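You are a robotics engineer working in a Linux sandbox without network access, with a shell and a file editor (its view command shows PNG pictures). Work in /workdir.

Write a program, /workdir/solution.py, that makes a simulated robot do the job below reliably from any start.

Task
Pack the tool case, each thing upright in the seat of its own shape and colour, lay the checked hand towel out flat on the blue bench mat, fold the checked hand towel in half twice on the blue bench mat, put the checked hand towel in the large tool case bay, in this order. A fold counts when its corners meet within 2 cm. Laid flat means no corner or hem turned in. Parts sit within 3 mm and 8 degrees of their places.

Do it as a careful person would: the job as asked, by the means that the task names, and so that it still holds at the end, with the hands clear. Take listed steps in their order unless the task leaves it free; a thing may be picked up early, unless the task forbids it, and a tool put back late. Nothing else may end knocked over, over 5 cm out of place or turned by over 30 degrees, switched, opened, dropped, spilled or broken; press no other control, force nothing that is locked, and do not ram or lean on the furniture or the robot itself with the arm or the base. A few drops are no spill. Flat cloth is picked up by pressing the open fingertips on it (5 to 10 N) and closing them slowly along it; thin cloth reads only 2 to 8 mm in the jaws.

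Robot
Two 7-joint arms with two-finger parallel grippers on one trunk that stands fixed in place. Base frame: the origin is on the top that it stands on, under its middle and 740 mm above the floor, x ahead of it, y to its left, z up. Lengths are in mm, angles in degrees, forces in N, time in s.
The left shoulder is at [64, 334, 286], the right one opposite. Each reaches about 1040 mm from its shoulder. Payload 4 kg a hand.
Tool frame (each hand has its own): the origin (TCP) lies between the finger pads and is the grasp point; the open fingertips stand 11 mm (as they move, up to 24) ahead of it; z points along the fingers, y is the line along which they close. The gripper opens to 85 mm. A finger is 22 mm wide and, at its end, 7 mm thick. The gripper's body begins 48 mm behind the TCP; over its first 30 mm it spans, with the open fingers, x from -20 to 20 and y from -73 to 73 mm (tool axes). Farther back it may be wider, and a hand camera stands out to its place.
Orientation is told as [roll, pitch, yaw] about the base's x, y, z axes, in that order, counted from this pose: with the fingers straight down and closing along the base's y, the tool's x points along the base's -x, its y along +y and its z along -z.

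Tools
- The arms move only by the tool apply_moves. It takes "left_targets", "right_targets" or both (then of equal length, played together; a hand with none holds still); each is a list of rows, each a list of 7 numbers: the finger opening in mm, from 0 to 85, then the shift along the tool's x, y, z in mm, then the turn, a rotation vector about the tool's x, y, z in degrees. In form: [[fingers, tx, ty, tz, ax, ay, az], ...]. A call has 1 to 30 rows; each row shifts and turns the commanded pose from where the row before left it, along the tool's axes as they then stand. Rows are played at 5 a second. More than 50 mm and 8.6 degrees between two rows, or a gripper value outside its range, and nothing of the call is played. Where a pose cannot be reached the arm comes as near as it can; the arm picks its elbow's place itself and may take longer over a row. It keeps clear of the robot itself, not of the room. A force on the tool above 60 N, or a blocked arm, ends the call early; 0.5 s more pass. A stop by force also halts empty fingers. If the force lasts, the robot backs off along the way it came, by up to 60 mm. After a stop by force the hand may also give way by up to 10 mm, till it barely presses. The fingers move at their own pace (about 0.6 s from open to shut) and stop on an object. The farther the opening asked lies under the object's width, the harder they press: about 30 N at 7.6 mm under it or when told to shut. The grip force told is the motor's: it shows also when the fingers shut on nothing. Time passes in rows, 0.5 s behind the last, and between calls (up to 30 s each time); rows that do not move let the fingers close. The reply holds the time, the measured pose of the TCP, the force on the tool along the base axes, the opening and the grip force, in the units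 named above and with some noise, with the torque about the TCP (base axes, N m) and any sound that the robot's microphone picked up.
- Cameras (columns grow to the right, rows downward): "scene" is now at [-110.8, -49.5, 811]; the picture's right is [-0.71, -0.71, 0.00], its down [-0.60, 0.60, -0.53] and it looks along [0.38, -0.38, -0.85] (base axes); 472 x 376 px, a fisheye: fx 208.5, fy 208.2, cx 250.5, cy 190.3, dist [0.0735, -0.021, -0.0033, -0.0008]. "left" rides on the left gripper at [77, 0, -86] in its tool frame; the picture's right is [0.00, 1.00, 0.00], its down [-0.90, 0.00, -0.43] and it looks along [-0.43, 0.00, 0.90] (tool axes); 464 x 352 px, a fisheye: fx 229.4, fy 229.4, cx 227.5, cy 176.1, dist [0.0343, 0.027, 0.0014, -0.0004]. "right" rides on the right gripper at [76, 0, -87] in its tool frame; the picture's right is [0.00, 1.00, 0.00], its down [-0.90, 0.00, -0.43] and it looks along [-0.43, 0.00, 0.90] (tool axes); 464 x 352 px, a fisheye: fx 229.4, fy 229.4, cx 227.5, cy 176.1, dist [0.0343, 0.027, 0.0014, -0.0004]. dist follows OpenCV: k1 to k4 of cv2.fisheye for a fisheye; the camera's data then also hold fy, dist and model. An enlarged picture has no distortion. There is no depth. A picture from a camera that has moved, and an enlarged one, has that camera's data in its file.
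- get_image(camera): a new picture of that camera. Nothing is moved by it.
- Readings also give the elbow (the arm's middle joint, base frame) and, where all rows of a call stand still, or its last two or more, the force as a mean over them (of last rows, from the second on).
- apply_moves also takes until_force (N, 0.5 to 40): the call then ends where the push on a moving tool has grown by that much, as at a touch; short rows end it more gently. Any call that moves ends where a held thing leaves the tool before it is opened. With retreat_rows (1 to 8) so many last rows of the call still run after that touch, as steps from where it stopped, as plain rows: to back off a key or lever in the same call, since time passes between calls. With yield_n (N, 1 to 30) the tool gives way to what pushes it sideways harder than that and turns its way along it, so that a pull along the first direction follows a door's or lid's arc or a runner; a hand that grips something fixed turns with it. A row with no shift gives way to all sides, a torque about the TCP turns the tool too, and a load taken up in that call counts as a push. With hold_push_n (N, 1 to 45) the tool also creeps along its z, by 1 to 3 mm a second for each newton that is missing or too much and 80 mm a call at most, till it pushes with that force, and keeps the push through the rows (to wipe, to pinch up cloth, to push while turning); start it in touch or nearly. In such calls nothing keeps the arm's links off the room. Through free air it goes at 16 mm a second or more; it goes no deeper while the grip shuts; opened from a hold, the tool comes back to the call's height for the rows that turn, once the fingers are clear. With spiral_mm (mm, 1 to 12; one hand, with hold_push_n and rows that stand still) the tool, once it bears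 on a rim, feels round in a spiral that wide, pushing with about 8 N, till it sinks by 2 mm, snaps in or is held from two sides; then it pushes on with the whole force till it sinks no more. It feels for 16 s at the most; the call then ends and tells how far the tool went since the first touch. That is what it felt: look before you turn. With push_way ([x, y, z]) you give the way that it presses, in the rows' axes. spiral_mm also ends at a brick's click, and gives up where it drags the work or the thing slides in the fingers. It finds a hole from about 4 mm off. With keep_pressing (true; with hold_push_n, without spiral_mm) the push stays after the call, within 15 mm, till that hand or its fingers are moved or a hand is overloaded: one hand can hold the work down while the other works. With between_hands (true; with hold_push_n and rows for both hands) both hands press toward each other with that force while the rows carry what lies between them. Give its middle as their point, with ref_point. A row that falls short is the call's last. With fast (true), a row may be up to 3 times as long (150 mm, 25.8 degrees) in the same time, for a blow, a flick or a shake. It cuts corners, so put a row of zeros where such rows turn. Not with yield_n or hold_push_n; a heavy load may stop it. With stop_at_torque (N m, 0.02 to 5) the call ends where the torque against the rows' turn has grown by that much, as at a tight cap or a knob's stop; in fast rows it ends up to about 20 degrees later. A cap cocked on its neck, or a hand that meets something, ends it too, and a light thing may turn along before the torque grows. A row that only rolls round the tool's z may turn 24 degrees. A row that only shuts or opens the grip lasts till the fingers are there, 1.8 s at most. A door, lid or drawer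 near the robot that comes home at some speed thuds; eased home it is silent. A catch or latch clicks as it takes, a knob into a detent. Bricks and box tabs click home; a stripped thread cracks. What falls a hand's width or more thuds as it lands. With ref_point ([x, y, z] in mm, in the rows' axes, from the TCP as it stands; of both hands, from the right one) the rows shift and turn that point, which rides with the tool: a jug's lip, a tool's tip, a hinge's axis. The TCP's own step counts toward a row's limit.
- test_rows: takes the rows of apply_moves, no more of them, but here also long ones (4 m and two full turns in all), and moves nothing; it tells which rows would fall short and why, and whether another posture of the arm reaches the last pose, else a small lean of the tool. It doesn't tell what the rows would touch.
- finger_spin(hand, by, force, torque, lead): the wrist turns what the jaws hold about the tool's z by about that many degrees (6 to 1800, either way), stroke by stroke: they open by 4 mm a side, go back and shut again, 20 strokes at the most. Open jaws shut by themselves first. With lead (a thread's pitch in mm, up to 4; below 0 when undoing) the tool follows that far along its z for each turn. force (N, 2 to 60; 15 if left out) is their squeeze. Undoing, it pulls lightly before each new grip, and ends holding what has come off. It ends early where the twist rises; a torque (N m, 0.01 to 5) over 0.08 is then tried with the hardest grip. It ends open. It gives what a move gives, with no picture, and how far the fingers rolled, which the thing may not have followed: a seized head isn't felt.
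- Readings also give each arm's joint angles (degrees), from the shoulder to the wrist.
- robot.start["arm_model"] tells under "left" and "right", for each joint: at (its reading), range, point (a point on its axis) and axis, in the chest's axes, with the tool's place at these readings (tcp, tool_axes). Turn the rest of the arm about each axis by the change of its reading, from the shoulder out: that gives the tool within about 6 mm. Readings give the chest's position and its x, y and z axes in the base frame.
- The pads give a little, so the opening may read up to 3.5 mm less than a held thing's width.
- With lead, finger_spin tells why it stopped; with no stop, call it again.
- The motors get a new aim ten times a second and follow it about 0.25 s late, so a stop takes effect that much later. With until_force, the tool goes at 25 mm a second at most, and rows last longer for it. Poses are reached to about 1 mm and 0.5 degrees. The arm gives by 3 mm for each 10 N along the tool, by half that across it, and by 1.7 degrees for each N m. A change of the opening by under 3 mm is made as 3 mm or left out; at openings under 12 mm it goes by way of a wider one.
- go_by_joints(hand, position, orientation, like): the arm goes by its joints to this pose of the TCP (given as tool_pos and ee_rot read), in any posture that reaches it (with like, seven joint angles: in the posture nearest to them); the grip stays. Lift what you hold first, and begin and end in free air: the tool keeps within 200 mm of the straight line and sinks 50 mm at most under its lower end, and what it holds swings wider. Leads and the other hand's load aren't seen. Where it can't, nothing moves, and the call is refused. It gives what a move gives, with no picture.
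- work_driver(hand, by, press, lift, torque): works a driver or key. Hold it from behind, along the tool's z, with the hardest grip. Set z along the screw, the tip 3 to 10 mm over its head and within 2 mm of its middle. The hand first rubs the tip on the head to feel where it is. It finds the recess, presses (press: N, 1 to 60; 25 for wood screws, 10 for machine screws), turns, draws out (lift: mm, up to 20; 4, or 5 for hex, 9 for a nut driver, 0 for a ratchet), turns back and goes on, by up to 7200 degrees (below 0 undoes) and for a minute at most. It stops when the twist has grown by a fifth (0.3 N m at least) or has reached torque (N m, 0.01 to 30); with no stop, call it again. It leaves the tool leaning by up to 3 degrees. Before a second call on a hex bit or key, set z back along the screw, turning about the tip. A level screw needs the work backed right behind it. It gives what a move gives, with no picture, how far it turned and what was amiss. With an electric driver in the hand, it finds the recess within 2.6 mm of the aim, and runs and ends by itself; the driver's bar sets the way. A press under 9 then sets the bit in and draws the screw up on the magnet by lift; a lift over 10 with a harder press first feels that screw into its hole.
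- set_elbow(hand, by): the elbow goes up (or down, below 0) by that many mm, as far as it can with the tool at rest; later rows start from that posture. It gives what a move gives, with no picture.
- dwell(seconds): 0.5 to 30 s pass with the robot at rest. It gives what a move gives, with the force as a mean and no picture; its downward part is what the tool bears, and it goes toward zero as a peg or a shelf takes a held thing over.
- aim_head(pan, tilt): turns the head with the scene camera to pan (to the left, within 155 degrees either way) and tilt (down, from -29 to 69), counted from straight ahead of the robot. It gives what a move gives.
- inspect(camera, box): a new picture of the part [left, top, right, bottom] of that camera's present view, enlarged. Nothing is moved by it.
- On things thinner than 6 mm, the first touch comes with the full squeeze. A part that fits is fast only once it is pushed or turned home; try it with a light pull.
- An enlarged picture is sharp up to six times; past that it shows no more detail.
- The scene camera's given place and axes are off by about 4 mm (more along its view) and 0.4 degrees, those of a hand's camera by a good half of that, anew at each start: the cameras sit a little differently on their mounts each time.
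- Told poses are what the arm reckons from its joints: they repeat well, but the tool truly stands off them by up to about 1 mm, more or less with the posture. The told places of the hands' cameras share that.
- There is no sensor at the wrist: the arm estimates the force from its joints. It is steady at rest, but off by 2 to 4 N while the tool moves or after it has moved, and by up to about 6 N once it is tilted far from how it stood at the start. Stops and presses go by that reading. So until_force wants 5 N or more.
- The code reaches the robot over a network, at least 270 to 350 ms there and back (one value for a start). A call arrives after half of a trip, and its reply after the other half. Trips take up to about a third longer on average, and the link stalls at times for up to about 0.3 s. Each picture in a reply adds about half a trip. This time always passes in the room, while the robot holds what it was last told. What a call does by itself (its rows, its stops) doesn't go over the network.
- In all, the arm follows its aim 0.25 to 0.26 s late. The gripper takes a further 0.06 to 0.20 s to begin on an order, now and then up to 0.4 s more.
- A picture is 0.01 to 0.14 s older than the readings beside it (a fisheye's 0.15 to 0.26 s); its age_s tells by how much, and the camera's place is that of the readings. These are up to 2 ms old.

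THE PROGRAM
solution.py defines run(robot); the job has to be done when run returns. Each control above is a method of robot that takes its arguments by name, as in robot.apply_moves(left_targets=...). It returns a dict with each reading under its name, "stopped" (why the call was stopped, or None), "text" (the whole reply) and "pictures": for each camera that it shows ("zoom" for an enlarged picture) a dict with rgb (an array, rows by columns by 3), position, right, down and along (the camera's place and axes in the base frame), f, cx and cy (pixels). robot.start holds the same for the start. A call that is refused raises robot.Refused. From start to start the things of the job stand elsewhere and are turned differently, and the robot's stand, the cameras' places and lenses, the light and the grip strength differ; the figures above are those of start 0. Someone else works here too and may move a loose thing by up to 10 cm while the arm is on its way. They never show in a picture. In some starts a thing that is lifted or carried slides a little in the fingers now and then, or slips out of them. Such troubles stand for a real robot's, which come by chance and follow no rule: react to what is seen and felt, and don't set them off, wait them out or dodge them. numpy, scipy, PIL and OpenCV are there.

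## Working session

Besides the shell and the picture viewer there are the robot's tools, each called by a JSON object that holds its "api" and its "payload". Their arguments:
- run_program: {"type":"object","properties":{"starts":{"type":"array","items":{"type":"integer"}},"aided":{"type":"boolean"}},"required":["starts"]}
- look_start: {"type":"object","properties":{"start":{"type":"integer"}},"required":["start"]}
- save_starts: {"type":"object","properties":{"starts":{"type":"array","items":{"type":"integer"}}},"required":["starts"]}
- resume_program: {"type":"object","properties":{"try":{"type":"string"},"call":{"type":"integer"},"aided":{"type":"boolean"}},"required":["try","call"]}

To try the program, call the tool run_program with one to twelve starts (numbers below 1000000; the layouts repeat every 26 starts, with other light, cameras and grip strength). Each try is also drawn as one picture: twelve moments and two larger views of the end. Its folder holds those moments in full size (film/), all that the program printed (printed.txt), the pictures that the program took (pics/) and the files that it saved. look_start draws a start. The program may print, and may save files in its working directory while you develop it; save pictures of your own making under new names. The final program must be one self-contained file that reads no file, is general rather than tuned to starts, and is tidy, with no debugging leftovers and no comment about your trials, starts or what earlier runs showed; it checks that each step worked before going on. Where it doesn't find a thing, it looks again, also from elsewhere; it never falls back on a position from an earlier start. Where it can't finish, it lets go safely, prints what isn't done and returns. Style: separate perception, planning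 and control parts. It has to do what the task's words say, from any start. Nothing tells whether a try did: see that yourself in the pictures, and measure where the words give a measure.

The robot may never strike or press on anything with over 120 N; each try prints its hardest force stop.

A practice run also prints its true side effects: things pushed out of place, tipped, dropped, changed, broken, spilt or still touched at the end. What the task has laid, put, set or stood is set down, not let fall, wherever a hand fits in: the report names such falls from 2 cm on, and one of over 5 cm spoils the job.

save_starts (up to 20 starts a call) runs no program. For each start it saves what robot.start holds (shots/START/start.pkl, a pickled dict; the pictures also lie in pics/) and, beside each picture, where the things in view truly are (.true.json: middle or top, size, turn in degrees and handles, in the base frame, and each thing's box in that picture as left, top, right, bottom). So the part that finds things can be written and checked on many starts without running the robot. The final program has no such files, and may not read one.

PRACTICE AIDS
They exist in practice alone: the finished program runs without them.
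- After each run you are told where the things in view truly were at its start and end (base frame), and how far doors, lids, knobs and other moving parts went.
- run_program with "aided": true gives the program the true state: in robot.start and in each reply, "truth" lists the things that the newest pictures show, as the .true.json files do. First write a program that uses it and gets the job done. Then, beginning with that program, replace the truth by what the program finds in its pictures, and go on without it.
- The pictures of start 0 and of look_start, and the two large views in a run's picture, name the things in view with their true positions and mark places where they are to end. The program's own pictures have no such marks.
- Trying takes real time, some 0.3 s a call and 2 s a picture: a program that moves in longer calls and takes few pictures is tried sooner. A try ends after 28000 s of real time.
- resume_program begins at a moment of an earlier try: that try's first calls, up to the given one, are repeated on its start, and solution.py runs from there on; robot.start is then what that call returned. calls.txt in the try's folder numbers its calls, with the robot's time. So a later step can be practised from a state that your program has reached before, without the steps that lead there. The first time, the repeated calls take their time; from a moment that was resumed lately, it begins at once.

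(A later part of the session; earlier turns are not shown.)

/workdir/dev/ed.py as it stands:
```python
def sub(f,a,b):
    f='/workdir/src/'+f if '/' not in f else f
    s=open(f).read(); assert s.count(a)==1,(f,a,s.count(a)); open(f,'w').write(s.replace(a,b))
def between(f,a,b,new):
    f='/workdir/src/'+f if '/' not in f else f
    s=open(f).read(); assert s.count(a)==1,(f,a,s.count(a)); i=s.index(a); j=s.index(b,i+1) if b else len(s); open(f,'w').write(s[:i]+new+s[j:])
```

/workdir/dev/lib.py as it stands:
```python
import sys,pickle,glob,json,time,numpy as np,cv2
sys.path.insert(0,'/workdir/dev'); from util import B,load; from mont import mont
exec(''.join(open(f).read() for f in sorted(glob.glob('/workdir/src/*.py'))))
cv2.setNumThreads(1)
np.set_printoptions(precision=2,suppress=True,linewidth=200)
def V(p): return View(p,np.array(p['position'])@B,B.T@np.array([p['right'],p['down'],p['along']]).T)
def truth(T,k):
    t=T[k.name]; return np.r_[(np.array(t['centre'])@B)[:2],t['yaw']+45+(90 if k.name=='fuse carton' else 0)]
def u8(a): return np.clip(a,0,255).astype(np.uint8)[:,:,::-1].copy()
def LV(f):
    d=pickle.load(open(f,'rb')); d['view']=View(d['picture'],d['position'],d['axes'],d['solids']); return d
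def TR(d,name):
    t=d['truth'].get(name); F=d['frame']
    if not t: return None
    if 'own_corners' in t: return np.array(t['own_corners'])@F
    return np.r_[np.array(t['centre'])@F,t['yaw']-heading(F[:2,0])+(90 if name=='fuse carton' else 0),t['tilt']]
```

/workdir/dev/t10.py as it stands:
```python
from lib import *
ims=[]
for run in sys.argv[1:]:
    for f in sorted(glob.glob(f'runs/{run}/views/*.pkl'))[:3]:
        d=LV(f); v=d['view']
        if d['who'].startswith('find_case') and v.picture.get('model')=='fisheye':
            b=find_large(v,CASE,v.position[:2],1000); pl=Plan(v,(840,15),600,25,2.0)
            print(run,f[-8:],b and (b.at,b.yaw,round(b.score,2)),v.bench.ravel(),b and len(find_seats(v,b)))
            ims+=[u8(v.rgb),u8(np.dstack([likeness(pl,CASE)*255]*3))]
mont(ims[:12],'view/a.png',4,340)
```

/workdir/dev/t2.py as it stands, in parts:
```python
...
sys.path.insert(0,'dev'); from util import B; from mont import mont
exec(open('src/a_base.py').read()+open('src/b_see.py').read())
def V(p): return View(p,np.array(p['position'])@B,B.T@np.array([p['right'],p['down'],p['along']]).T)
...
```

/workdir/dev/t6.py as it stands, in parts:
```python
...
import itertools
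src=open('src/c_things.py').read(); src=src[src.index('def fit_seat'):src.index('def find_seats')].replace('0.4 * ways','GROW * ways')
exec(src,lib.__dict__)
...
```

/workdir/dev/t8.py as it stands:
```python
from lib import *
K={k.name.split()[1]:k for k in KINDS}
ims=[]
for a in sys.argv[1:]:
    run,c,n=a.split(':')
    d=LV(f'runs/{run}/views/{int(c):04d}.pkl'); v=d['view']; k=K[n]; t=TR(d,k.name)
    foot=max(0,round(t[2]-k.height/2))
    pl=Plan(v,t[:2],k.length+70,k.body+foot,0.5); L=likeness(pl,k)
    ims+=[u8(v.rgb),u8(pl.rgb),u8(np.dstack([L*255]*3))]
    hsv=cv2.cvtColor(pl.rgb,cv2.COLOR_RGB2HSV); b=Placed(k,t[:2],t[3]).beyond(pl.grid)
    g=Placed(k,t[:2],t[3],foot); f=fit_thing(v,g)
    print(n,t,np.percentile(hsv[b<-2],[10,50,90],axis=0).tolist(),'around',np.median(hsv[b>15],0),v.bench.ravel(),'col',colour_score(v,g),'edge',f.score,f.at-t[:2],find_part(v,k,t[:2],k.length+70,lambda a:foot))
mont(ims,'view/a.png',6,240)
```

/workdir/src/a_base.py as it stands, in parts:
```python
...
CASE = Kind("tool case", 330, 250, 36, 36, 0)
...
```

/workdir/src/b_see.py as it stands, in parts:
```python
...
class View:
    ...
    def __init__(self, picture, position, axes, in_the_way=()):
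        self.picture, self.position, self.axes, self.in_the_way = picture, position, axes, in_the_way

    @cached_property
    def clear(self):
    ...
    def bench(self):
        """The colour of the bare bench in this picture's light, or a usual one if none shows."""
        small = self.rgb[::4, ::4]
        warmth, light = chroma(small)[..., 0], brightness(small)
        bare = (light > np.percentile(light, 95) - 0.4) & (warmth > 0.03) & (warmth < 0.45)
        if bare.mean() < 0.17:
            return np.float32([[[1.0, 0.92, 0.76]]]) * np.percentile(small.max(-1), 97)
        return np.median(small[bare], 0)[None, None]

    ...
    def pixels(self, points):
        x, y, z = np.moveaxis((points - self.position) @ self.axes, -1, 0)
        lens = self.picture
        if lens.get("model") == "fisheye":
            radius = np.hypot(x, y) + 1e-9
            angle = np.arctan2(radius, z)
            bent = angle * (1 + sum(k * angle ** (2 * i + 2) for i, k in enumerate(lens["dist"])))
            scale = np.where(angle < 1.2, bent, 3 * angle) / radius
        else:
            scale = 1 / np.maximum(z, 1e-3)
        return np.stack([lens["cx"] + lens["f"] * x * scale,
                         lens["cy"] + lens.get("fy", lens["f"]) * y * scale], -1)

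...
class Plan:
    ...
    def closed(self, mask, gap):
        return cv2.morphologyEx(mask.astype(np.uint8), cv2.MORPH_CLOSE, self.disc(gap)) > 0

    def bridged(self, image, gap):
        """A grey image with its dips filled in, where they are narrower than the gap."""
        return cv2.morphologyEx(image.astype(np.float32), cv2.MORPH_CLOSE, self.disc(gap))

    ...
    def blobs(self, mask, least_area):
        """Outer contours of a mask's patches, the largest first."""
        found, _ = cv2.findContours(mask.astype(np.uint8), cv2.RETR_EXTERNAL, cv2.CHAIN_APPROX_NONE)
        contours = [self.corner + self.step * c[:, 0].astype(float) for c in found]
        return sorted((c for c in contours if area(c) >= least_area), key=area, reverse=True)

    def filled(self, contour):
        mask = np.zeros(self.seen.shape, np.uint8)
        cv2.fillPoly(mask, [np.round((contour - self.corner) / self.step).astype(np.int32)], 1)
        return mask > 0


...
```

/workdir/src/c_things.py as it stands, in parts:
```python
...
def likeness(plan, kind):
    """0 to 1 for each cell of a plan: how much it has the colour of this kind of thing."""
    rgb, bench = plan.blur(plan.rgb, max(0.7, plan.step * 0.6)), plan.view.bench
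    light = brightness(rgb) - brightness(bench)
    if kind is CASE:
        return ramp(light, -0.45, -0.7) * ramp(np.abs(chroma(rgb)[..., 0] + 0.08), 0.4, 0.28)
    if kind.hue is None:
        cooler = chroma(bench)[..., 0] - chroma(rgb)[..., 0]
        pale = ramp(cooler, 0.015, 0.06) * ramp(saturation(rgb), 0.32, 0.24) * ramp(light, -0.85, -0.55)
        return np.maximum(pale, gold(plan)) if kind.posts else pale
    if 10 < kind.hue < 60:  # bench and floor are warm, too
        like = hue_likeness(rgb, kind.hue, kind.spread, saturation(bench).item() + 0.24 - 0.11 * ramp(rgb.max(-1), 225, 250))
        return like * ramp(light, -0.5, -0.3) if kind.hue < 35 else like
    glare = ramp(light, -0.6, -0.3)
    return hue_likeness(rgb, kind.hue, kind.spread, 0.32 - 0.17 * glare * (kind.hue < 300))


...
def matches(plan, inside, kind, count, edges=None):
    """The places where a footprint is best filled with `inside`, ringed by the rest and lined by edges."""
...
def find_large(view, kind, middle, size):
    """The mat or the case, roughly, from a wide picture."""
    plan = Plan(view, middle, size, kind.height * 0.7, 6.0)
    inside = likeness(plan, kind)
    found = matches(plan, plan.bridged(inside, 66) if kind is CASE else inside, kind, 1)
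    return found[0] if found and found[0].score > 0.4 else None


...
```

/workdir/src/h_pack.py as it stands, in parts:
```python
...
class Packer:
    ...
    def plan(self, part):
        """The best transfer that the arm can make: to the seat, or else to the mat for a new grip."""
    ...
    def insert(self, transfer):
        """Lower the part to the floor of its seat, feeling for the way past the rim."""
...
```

View /workdir/view/a.png

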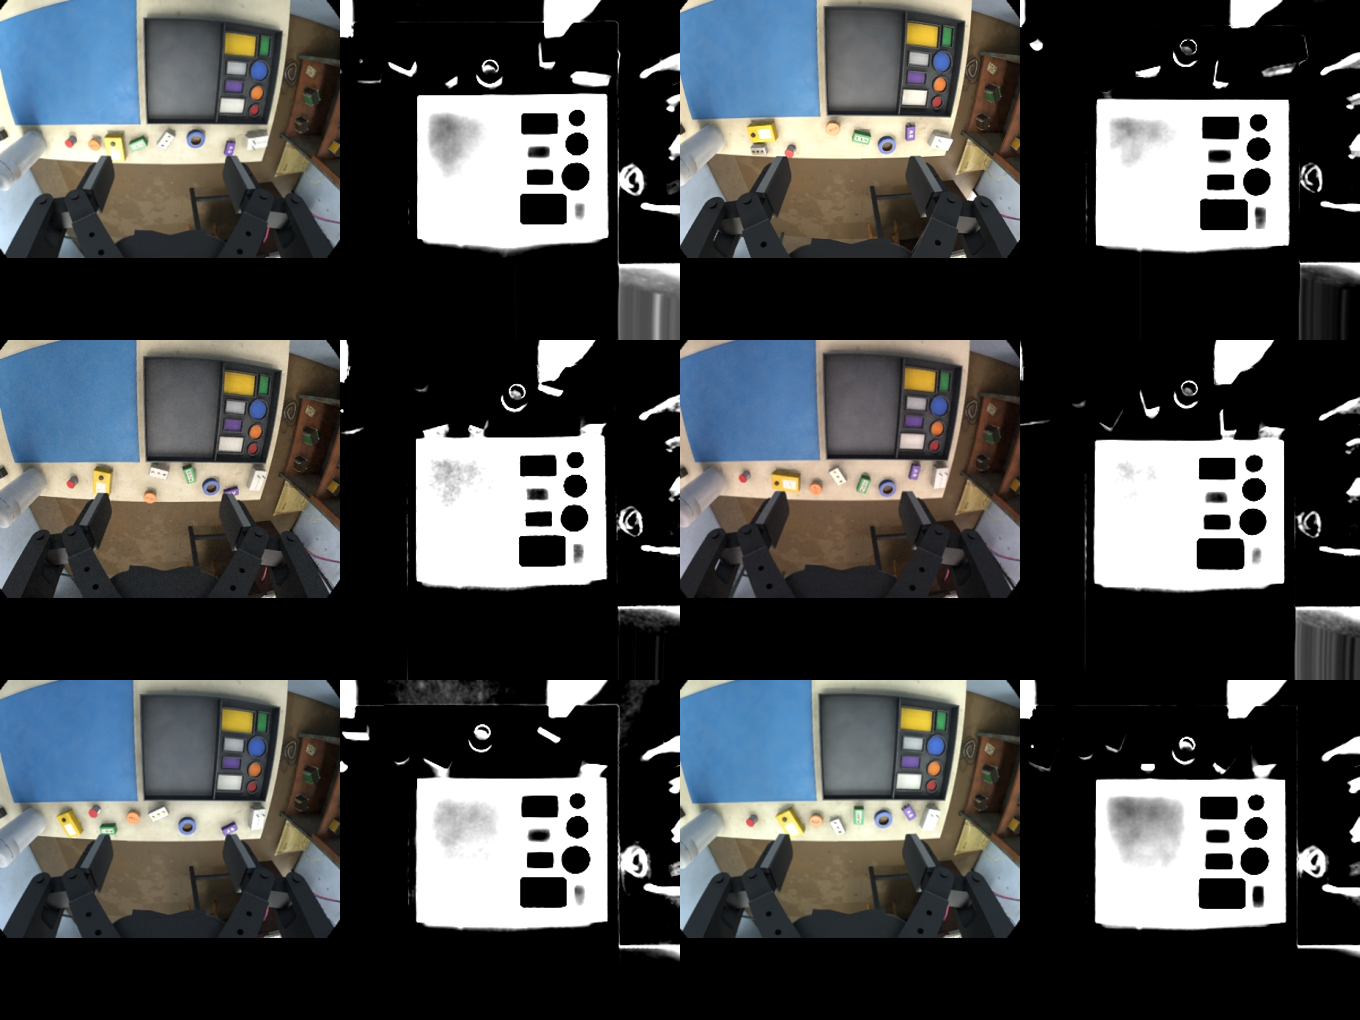

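```bash
cd /workdir; python3 - <<'EOF'
import sys; sys.path.insert(0,'/workdir/dev')
from ed import *
sub('b_see.py','bare.mean() < 0.17:','bare.mean() < (0.04 if self.wide else 0.17):')
sub('b_see.py','''        self.picture, self.position, self.axes, self.in_the_way = picture, position, axes, in_the_way
''','''        self.picture, self.position, self.axes, self.in_the_way = picture, position, axes, in_the_way
        self.wide = picture.get("model") == "fisheye"
''')
sub('b_see.py','''        if lens.get("model") == "fisheye":''','''        if self.wide:''')
sub('c_things.py','''    found = matches(plan, plan.bridged(inside, 66) if kind is CASE else inside, kind, 1)
''','''    if kind is CASE:
        bodies = plan.blobs(plan.closed((inside > 0.3) & plan.seen, 18), kind.length * kind.width / 3)
        inside = sum((plan.filled(body) for body in bodies), np.zeros_like(inside))
    found = matches(plan, inside, kind, 1)
''')
sub('c_things.py','found[0].score > 0.4 else','found[0].score > 0.45 else')
EOF
python3 dev/t10.py 019_start{1,4,0,3,7,8,9,10,11,12,13,15} 018_start{1,4,2,5} | cut -c1-110; grep "view search" runs/019_start15/log.txt | head -4; python3 dev/t8.py 019_start15:33:splitter 019_start15:37:splitter | sed -E 's/(\.[0-9]{2})[0-9]+/\1/g; s/Kind\([^)]*\)//'
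```

```text
019_start1 0008.pkl (array([844.2 ,  13.89]), np.float64(0.0), 0.77) [232. 225. 196.] 8
019_start4 0008.pkl (array([847.61,  17.33]), np.float64(0.0), 0.74) [247. 231. 199.] 8
019_start0 0007.pkl (array([842.76,  15.66]), np.float64(0.0), 0.81) [213. 200. 173.] 8
019_start3 0007.pkl (array([837.05,  18.12]), np.float64(0.0), 0.86) [208. 186. 165.] 8
019_start7 0008.pkl (array([840.17,  17.66]), np.float64(0.0), 0.84) [202. 198. 176.] 8
019_start8 0008.pkl (array([839.2 ,  16.82]), np.float64(0.0), 0.85) [224. 222. 194.] 8
019_start9 0007.pkl (array([843.04,  21.79]), np.float64(0.0), 0.84) [209. 195. 166.] 8
019_start10 0008.pkl (array([841.41,  19.1 ]), np.float64(0.0), 0.82) [242. 226. 193.] 8
019_start11 0008.pkl (array([840.46,  15.97]), np.float64(0.0), 0.83) [222. 220. 195.] 8
019_start12 0007.pkl (array([840.13,  21.64]), np.float64(0.0), 0.88) [232. 227. 214.] 7
019_start13 0007.pkl (array([836.28,   8.62]), np.float64(0.0), 0.78) [216. 201. 173.] 8
019_start15 0007.pkl (array([847.48,  17.04]), np.float64(0.0), 0.82) [248. 240. 209.] 8
018_start1 0006.pkl (array([843.99,  13.8 ]), np.float64(0.0), 0.81) [223. 217. 190.] 8
018_start4 0006.pkl (array([847.6 ,  18.04]), np.float64(0.0), 0.75) [244. 228. 195.] 8
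018_start2 0006.pkl (array([845.06,  26.79]), np.float64(0.0), 0.85) [253. 241. 214.] 8
018_start5 0006.pkl (array([840.19,  22.2 ]), np.float64(0.0), 0.88) [210. 207. 189.] 8
[43|35|c29] view search<<module> right
[48|40|c33] view search<<module> right
[52|44|c37] view search<<module> right
[57|48|c41] view search<<module> right
splitter [ 654.   -217.3    14.    -16.83    0.  ] [[44.06, 0.01, 161.52], [181.81, 0.03, 229.88], [202.5, 0.62, 250.87]] around [ 47.27   0.17 231.31] [231. 225. 198.] col 0.83 edge 0.47 [ 1.5  -0.95] None
splitter [ 654.   -217.3    14.    -16.83    0.  ] [[0.0, 0.0, 218.15], [59.99, 0.00, 254.93], [276.73, 0.06, 255.0]] around [ 47.71   0.16 241.48] [251. 244. 213.] col 0.0 edge 0.66 [ 1.57 -0.52] None
```

View /workdir/view/a.png

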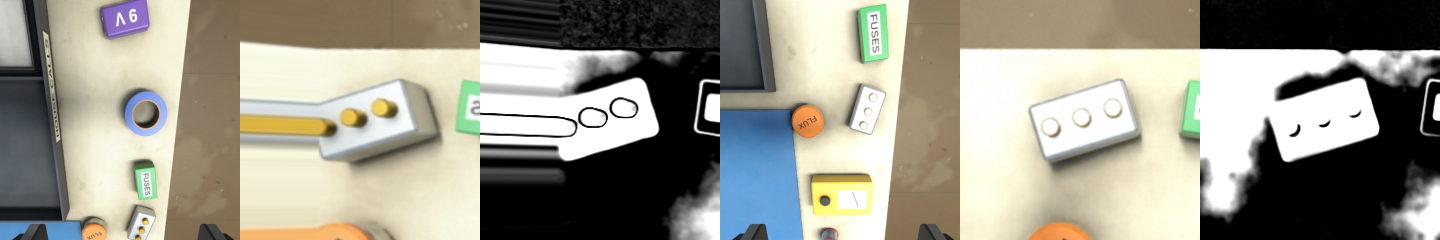

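```bash
cd /workdir && ls -la . src dev && wc -l src/*.py && cat src/a_base.py src/b_see.py
```

```text
.:
total 100
drwxr-xr-x 10 agent agent  4096 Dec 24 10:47 .
drwxr-xr-x 22 root  root   4096 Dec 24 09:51 ..
drwxr-xr-x  2 agent agent  4096 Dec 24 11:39 __pycache__
drwxr-xr-x  2 agent agent  4096 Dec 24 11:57 dev
drwxr-xr-x  2 agent agent  4096 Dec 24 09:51 pics
drwxr-xr-x 40 agent agent  4096 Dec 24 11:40 runs
drwxr-xr-x 38 agent agent  4096 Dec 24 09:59 shots
-rw-r--r--  1 agent agent 60364 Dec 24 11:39 solution.py
drwxr-xr-x  2 agent agent  4096 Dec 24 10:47 src
drwxr-xr-x  3 agent agent  4096 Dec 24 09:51 start0
drwxr-xr-x  2 agent agent  4096 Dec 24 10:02 view

dev:
total 108
drwxr-xr-x  2 agent agent 4096 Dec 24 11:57 .
drwxr-xr-x 10 agent agent 4096 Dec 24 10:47 ..
-rwxr-xr-x  1 agent agent  229 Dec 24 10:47 build.sh
-rw-r--r--  1 agent agent  374 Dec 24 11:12 ed.py
-rwxr-xr-x  1 agent agent  171 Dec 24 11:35 g.sh
-rw-r--r--  1 agent agent 4866 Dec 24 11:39 harness.py
-rw-r--r--  1 agent agent  965 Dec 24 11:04 lib.py
-rwxr-xr-x  1 agent agent   62 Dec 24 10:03 mk.sh
-rw-r--r--  1 agent agent  829 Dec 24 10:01 mont.py
-rw-r--r--  1 agent agent  407 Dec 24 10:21 oview.py
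-rw-r--r--  1 agent agent  558 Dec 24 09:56 sheet.py
-rw-r--r--  1 agent agent  332 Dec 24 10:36 t1.py
-rw-r--r--  1 agent agent  523 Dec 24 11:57 t10.py
-rw-r--r--  1 agent agent 1109 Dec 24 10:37 t2.py
-rw-r--r--  1 agent agent  875 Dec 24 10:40 t3.py
-rw-r--r--  1 agent agent  283 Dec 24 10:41 t4.py
-rw-r--r--  1 agent agent  184 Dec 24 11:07 t5.py
-rw-r--r--  1 agent agent 1133 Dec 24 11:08 t6.py
-rw-r--r--  1 agent agent  818 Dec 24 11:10 t7.py
-rw-r--r--  1 agent agent  737 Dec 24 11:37 t8.py
-rw-r--r--  1 agent agent 1087 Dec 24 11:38 t9.py
-rw-r--r--  1 agent agent  219 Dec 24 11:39 tail_pack.py
-rw-r--r--  1 agent agent  708 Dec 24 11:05 tail_x.py
-rw-r--r--  1 agent agent 1467 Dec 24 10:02 util.py
-rw-r--r--  1 agent agent 6181 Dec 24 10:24 xlib.py

src:
total 72
drwxr-xr-x  2 agent agent  4096 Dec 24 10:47 .
drwxr-xr-x 10 agent agent  4096 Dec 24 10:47 ..
-rw-r--r--  1 agent agent  6143 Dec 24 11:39 a_base.py
-rw-r--r--  1 agent agent  8301 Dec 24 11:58 b_see.py
-rw-r--r--  1 agent agent 11910 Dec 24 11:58 c_things.py
-rw-r--r--  1 agent agent  7842 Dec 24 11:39 e_plan.py
-rw-r--r--  1 agent agent  6711 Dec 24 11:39 g_control.py
-rw-r--r--  1 agent agent 14593 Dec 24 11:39 h_pack.py
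  173 src/a_base.py
  192 src/b_see.py
  240 src/c_things.py
  176 src/e_plan.py
  144 src/g_control.py
  306 src/h_pack.py
 1231 total
"""Pack the tool case, then spread, fold and stow the checked hand towel.

All work is done in a bench frame that is found from the blue mat: it shares the
base frame's origin and z, and its first axis runs along the mat toward the case.
Lengths are in mm, angles in degrees, forces in N.
"""
from dataclasses import dataclass, replace
from functools import cached_property, lru_cache

import cv2
import numpy as np
from scipy.optimize import least_squares
from scipy.spatial.transform import Rotation


# =============================================================================
# The things of the job, and plain geometry
# =============================================================================

@dataclass(frozen=True)
class Kind:
    """A part: its footprint, its heights and how it and its seat look."""
    name: str
    length: float
    width: float
    body: float          # height of the body that the fingers can hold
    height: float        # height with knob, posts or prongs
    coloured_from: float  # the part shows its own colour from this height up
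    hue: float = None    # None for white and grey things
    spread: float = 13   # how far the hue strays with the light
    round: bool = False
    posts: bool = False  # gold posts on top


KINDS = (
    Kind("meter battery", 46, 26, 17, 17, 0, hue=268, spread=24),
    Kind("tape roll", 50, 50, 19, 19, 0, hue=230, round=True),
    Kind("flux tin", 38, 38, 22, 22, 16, hue=30, spread=14, round=True),
    Kind("fuse carton", 46, 26, 24, 24, 0, hue=128, spread=36),
    Kind("aerial splitter", 52, 30, 18, 28, 17, posts=True),
    Kind("solder reel", 28, 28, 30, 30, 28, hue=359, spread=16, round=True),
    Kind("signal finder", 82, 52, 28, 34, 0, hue=53, spread=15),
    Kind("power adaptor", 68, 40, 30, 46, 29),
)

MAT = Kind("bench mat", 456, 336, 3, 3, 0, hue=209)
CASE = Kind("tool case", 330, 250, 36, 36, 0)
CASE_FLOOR, CASE_WALL, BAY_LENGTH = 5.0, 5.0, 172.0
RIM_TOP, RIM_PLAY = 15.0, 1.5


def unit(angle):
    angle = np.radians(angle)
    return np.stack([np.cos(angle), np.sin(angle)], -1)


def heading(vector):
    return np.degrees(np.arctan2(vector[..., 1], vector[..., 0]))


def wrap(angle, period=360.0):
    return (angle + period / 2) % period - period / 2


def turned(points, angle):
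    """Points in the plane, turned about the origin; both arguments broadcast."""
    c, s = np.cos(np.radians(angle)), np.sin(np.radians(angle))
    x, y = points[..., 0], points[..., 1]
    return np.stack([c * x - s * y, s * x + c * y], -1)


def norm(vectors):
    return np.linalg.norm(vectors, axis=-1)


def at_height(points, z):
    points = np.asarray(points, float)
    return np.concatenate([points, np.broadcast_to(z, points.shape[:-1])[..., None]], -1)


def about_z(angle):
    return Rotation.from_euler("z", angle, degrees=True).as_matrix()


@dataclass(eq=False)
class Placed:
    """Where a part or its seat is: middle, direction of its length, height of its foot."""
    kind: Kind
    at: np.ndarray
    yaw: float = 0.0
    foot: float = 0.0
    score: float = 0.0

    def outward(self, points):
        """From the thing's own axes to the bench's."""
        return self.at + turned(np.asarray(points, float), self.yaw)

    def inward(self, points):
        return turned(points - self.at, -self.yaw)

    def beyond(self, points):
        """How far points in the plane lie outside the footprint; below 0 inside."""
        local = self.inward(points)
        if self.kind.round:
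            return norm(local) - self.kind.length / 2
        over = np.abs(local) - np.array([self.kind.length, self.kind.width]) / 2
        return norm(np.maximum(over, 0)) + np.minimum(over.max(-1), 0)


def outline(kind, count=64):
    """Points round a part's footprint, with their outward normals."""
    if kind.round:
        normals = unit(np.arange(count) * 360.0 / count)
        return normals * kind.length / 2, normals
    half = np.array([kind.length, kind.width]) / 2
    points, normals = [], []
    for axis in (0, 1):
        share = half[1 - axis] / half.sum()
        along = np.linspace(-1, 1, max(4, round(count * share / 2))) * (half[1 - axis] - 3)
        for sign in (-1, 1):
            normal = np.eye(2)[axis] * sign
            points.append(normal * half + np.outer(along, np.eye(2)[1 - axis]))
            normals.append(np.tile(normal, (len(along), 1)))
    return np.vstack(points), np.vstack(normals)


@dataclass(frozen=True, eq=False)
class Pose:
    """A hand's pose and opening.

    psi is the way that the hand's camera looks; it is not wrapped, so it also tells how
    far the wrist is wound. lean is the way and the angle of the fingers off straight down.
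    """
    at: np.ndarray
    psi: float
    lean: np.ndarray = (0.0, 0.0)
    grip: float = 85.0

    @staticmethod
    def of(vector):
        return Pose(vector[:3], vector[3], vector[4:6], vector[6])

    def vector(self):
        return np.array([*self.at, self.psi, *self.lean, self.grip], float)

    def axes(self):
        tilt = Rotation.from_rotvec([self.lean[1], -self.lean[0], 0], degrees=True).as_matrix()
        return tilt @ about_z(self.psi) @ FINGERS_DOWN

    def but(self, z=None, **changes):
        pose = replace(self, **changes)
        return pose if z is None else replace(pose, at=at_height(pose.at[:2], z))

    def shifted(self, x=0.0, y=0.0, z=0.0):
        return self.but(at=np.add(self.at, [x, y, z]))

    def backed(self, distance):
        return self.but(at=self.at - distance * self.axes()[:, 2])

    def carried(self, source, target, turn):
        """The pose that takes what is held from one foot point to another, upright."""
        return self.but(at=target + about_z(turn) @ (self.at - source), psi=self.psi + turn,
                        lean=turned(np.asarray(self.lean, float), turn))


HANDS = ("left", "right")
FINGERS_DOWN = np.diag([-1.0, 1.0, -1.0])
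HAND_CAMERA = np.array([75.7, 0.0, -86.2])


def tip_reach(opening):
    """How far the fingertips stand ahead of the TCP: they swing forward as they close."""
    return 11 + 0.93 * (np.sqrt(57.15 ** 2 - (opening / 2 - 5) ** 2) - 43.1)


# =============================================================================
# Perception: pictures and plan views
# =============================================================================

class View:
    """A picture with its camera's place and axes (right, down, along) in the bench frame.

    in_the_way holds clouds of points, each round a solid that hides what lies behind it.
    """

    def __init__(self, picture, position, axes, in_the_way=()):
        self.picture, self.position, self.axes, self.in_the_way = picture, position, axes, in_the_way
        self.wide = picture.get("model") == "fisheye"

    @cached_property
    def clear(self):
        clear = np.zeros(self.rgb.shape[:2], np.uint8)
        clear[3:-3, 3:-3] = 1
        for solid in self.in_the_way:
            hull = cv2.convexHull(np.clip(self.pixels(solid), -9000, 9000).astype(np.int32))
            cv2.fillConvexPoly(clear, hull, 0)
            cv2.polylines(clear, [hull], True, 0, int(self.picture["f"] / 18))
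        return clear > 0

    @cached_property
    def rgb(self):
        return np.ascontiguousarray(self.picture["rgb"], np.float32)

    @cached_property
    def bench(self):
        """The colour of the bare bench in this picture's light, or a usual one if none shows."""
        small = self.rgb[::4, ::4]
        warmth, light = chroma(small)[..., 0], brightness(small)
        bare = (light > np.percentile(light, 95) - 0.4) & (warmth > 0.03) & (warmth < 0.45)
        if bare.mean() < (0.04 if self.wide else 0.17):
            return np.float32([[[1.0, 0.92, 0.76]]]) * np.percentile(small.max(-1), 97)
        return np.median(small[bare], 0)[None, None]

    def corrected(self, error):
        turn = Rotation.from_rotvec(error[3:], degrees=True).as_matrix()
        return View(self.picture, self.position + self.axes @ error[:3], self.axes @ turn, self.in_the_way)

    def pixels(self, points):
        x, y, z = np.moveaxis((points - self.position) @ self.axes, -1, 0)
        lens = self.picture
        if self.wide:
            radius = np.hypot(x, y) + 1e-9
            angle = np.arctan2(radius, z)
            bent = angle * (1 + sum(k * angle ** (2 * i + 2) for i, k in enumerate(lens["dist"])))
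            scale = np.where(angle < 1.2, bent, 3 * angle) / radius
        else:
            scale = 1 / np.maximum(z, 1e-3)
        return np.stack([lens["cx"] + lens["f"] * x * scale,
                         lens["cy"] + lens.get("fy", lens["f"]) * y * scale], -1)

    def shows(self, points):
        last = np.array(self.clear.shape[::-1]) - 1
        columns, rows = np.moveaxis(np.clip(self.pixels(points), 0, last).astype(int), -1, 0)
        return self.clear[rows, columns]


class Plan:
    """A view redrawn as seen from straight above, true to scale at height z."""

    def __init__(self, view, middle, size, z, step):
        self.view, self.z, self.step = view, z, step
        self.corner = np.asarray(middle, float) - np.asarray(size) / 2
        columns, rows = np.ceil(np.broadcast_to(size, 2) / step).astype(int)
        self.grid = self.corner + step * np.stack(np.meshgrid(np.arange(columns), np.arange(rows)), -1)
        points = at_height(self.grid, z)
        pixels = view.pixels(points).astype(np.float32)
        self.rgb = cv2.remap(view.rgb, pixels, None, cv2.INTER_LINEAR, borderMode=cv2.BORDER_REPLICATE)
        self.seen = view.shows(points)

    def blur(self, image, sigma):
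        return cv2.GaussianBlur(np.asarray(image, np.float32), (0, 0), sigma / self.step)

    def disc(self, diameter):
        size = int(diameter / self.step) // 2 * 2 + 1
        return cv2.getStructuringElement(cv2.MORPH_ELLIPSE, (size, size))

    def closed(self, mask, gap):
        return cv2.morphologyEx(mask.astype(np.uint8), cv2.MORPH_CLOSE, self.disc(gap)) > 0

    def bridged(self, image, gap):
        """A grey image with its dips filled in, where they are narrower than the gap."""
        return cv2.morphologyEx(image.astype(np.float32), cv2.MORPH_CLOSE, self.disc(gap))

    def opened(self, mask, width):
        return cv2.morphologyEx(mask.astype(np.uint8), cv2.MORPH_OPEN, self.disc(width)) > 0

    def sample(self, image, points):
        cells = ((points - self.corner) / self.step).astype(np.float32)
        flat = cells.reshape(-1, cells.shape[-2], 2)
        values = cv2.remap(np.asarray(image, np.float32), flat, None, cv2.INTER_LINEAR)
        return values.reshape(cells.shape[:-1] + np.shape(image)[2:])

    def where(self, points, z):
        """Where points that lie at another height show in this plan."""
        eye = self.view.position
        scale = (eye[2] - self.z) / (eye[2] - np.asarray(z, float))
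        return eye[:2] + (points - eye[:2]) * scale[..., None]

    def blobs(self, mask, least_area):
        """Outer contours of a mask's patches, the largest first."""
        found, _ = cv2.findContours(mask.astype(np.uint8), cv2.RETR_EXTERNAL, cv2.CHAIN_APPROX_NONE)
        contours = [self.corner + self.step * c[:, 0].astype(float) for c in found]
        return sorted((c for c in contours if area(c) >= least_area), key=area, reverse=True)

    def filled(self, contour):
        mask = np.zeros(self.seen.shape, np.uint8)
        cv2.fillPoly(mask, [np.round((contour - self.corner) / self.step).astype(np.int32)], 1)
        return mask > 0


def area(contour):
    return cv2.contourArea(contour.astype(np.float32))


def rectangle(contour):
    """Middle, length, width and direction of the smallest rectangle round a contour."""
    middle, (a, b), angle = cv2.minAreaRect(contour.astype(np.float32))
    return np.array(middle), max(a, b), min(a, b), wrap(angle if a >= b else angle + 90, 180)


def ramp(value, low, high):
    return np.clip((value - low) / (high - low), 0, 1)


def hue_likeness(rgb, hue, spread, least_saturation):
    h, s, v = cv2.split(cv2.cvtColor(rgb, cv2.COLOR_RGB2HSV))
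    return (ramp(np.abs(wrap(h - hue)), spread + 4, spread - 4)
            * ramp(s, least_saturation - 0.07, least_saturation + 0.07) * ramp(v, 25, 50))


def brightness(rgb):
    return np.log(rgb.max(-1) + 12)


def saturation(rgb):
    return np.ptp(rgb, axis=-1) / (rgb.max(-1) + 1)


def chroma(rgb):
    """Two colour channels that shading leaves alone: warmth and greenness."""
    r, g, b = cv2.split(np.log(rgb + 12))
    return np.dstack([r - b, g - (r + b) / 2])


class Edges:
    """How strong an edge is, at any place of a plan and across any direction.

    With a single channel, only edges count at which it falls outward.
    """

    def __init__(self, plan, channels, sigma):
        smooth = plan.blur(channels, sigma) * (2.5 * sigma / plan.step / 2)
        gx, gy = (cv2.Sobel(smooth, cv2.CV_32F, dx, 1 - dx, ksize=1) for dx in (1, 0))
        self.plan, self.signed = plan, smooth.ndim == 2
        layers = (gx, gy) if self.signed else ((gx * gx).sum(2), (gx * gy).sum(2), (gy * gy).sum(2))
        self.layers = np.dstack(layers) * cv2.erode(plan.seen.astype(np.uint8), plan.disc(3 * sigma))[..., None]

    def across(self, points, normals):
        values = self.plan.sample(self.layers, points)
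        nx, ny = normals[..., 0], normals[..., 1]
        if self.signed:
            strength = np.maximum(-values[..., 0] * nx - values[..., 1] * ny, 0)
        else:
            excess = (values[..., 0] - values[..., 2]) * (nx * nx - ny * ny) + 4 * values[..., 1] * nx * ny
            strength = np.sqrt(np.maximum(excess, 0))
        return strength / (1 + strength)

    def ways(self):
        """Each cell's edge as a vector at twice its angle, of a length under 1."""
        xx, xy, yy = cv2.split(self.layers)
        total = xx + yy + 1e-6
        scale = 1 / (np.sqrt(total) + total)
        return (xx - yy) * scale, 2 * xy * scale


def best_pose(score, start, shift, turn, rounds=4):
    """Grid search, coarse to fine, for the (x, y, yaw) with the highest score."""
    best = np.array(start, float)
    steps = np.array([shift, shift, turn], float)
    for _ in range(rounds):
        axes = [np.linspace(-s, s, 5) if s else np.zeros(1) for s in steps]
        poses = best + np.stack(np.meshgrid(*axes), -1).reshape(-1, 3)
        scores = score(poses)
        best, steps = poses[np.argmax(scores)], steps / 2.5
    return best, float(scores.max())
```

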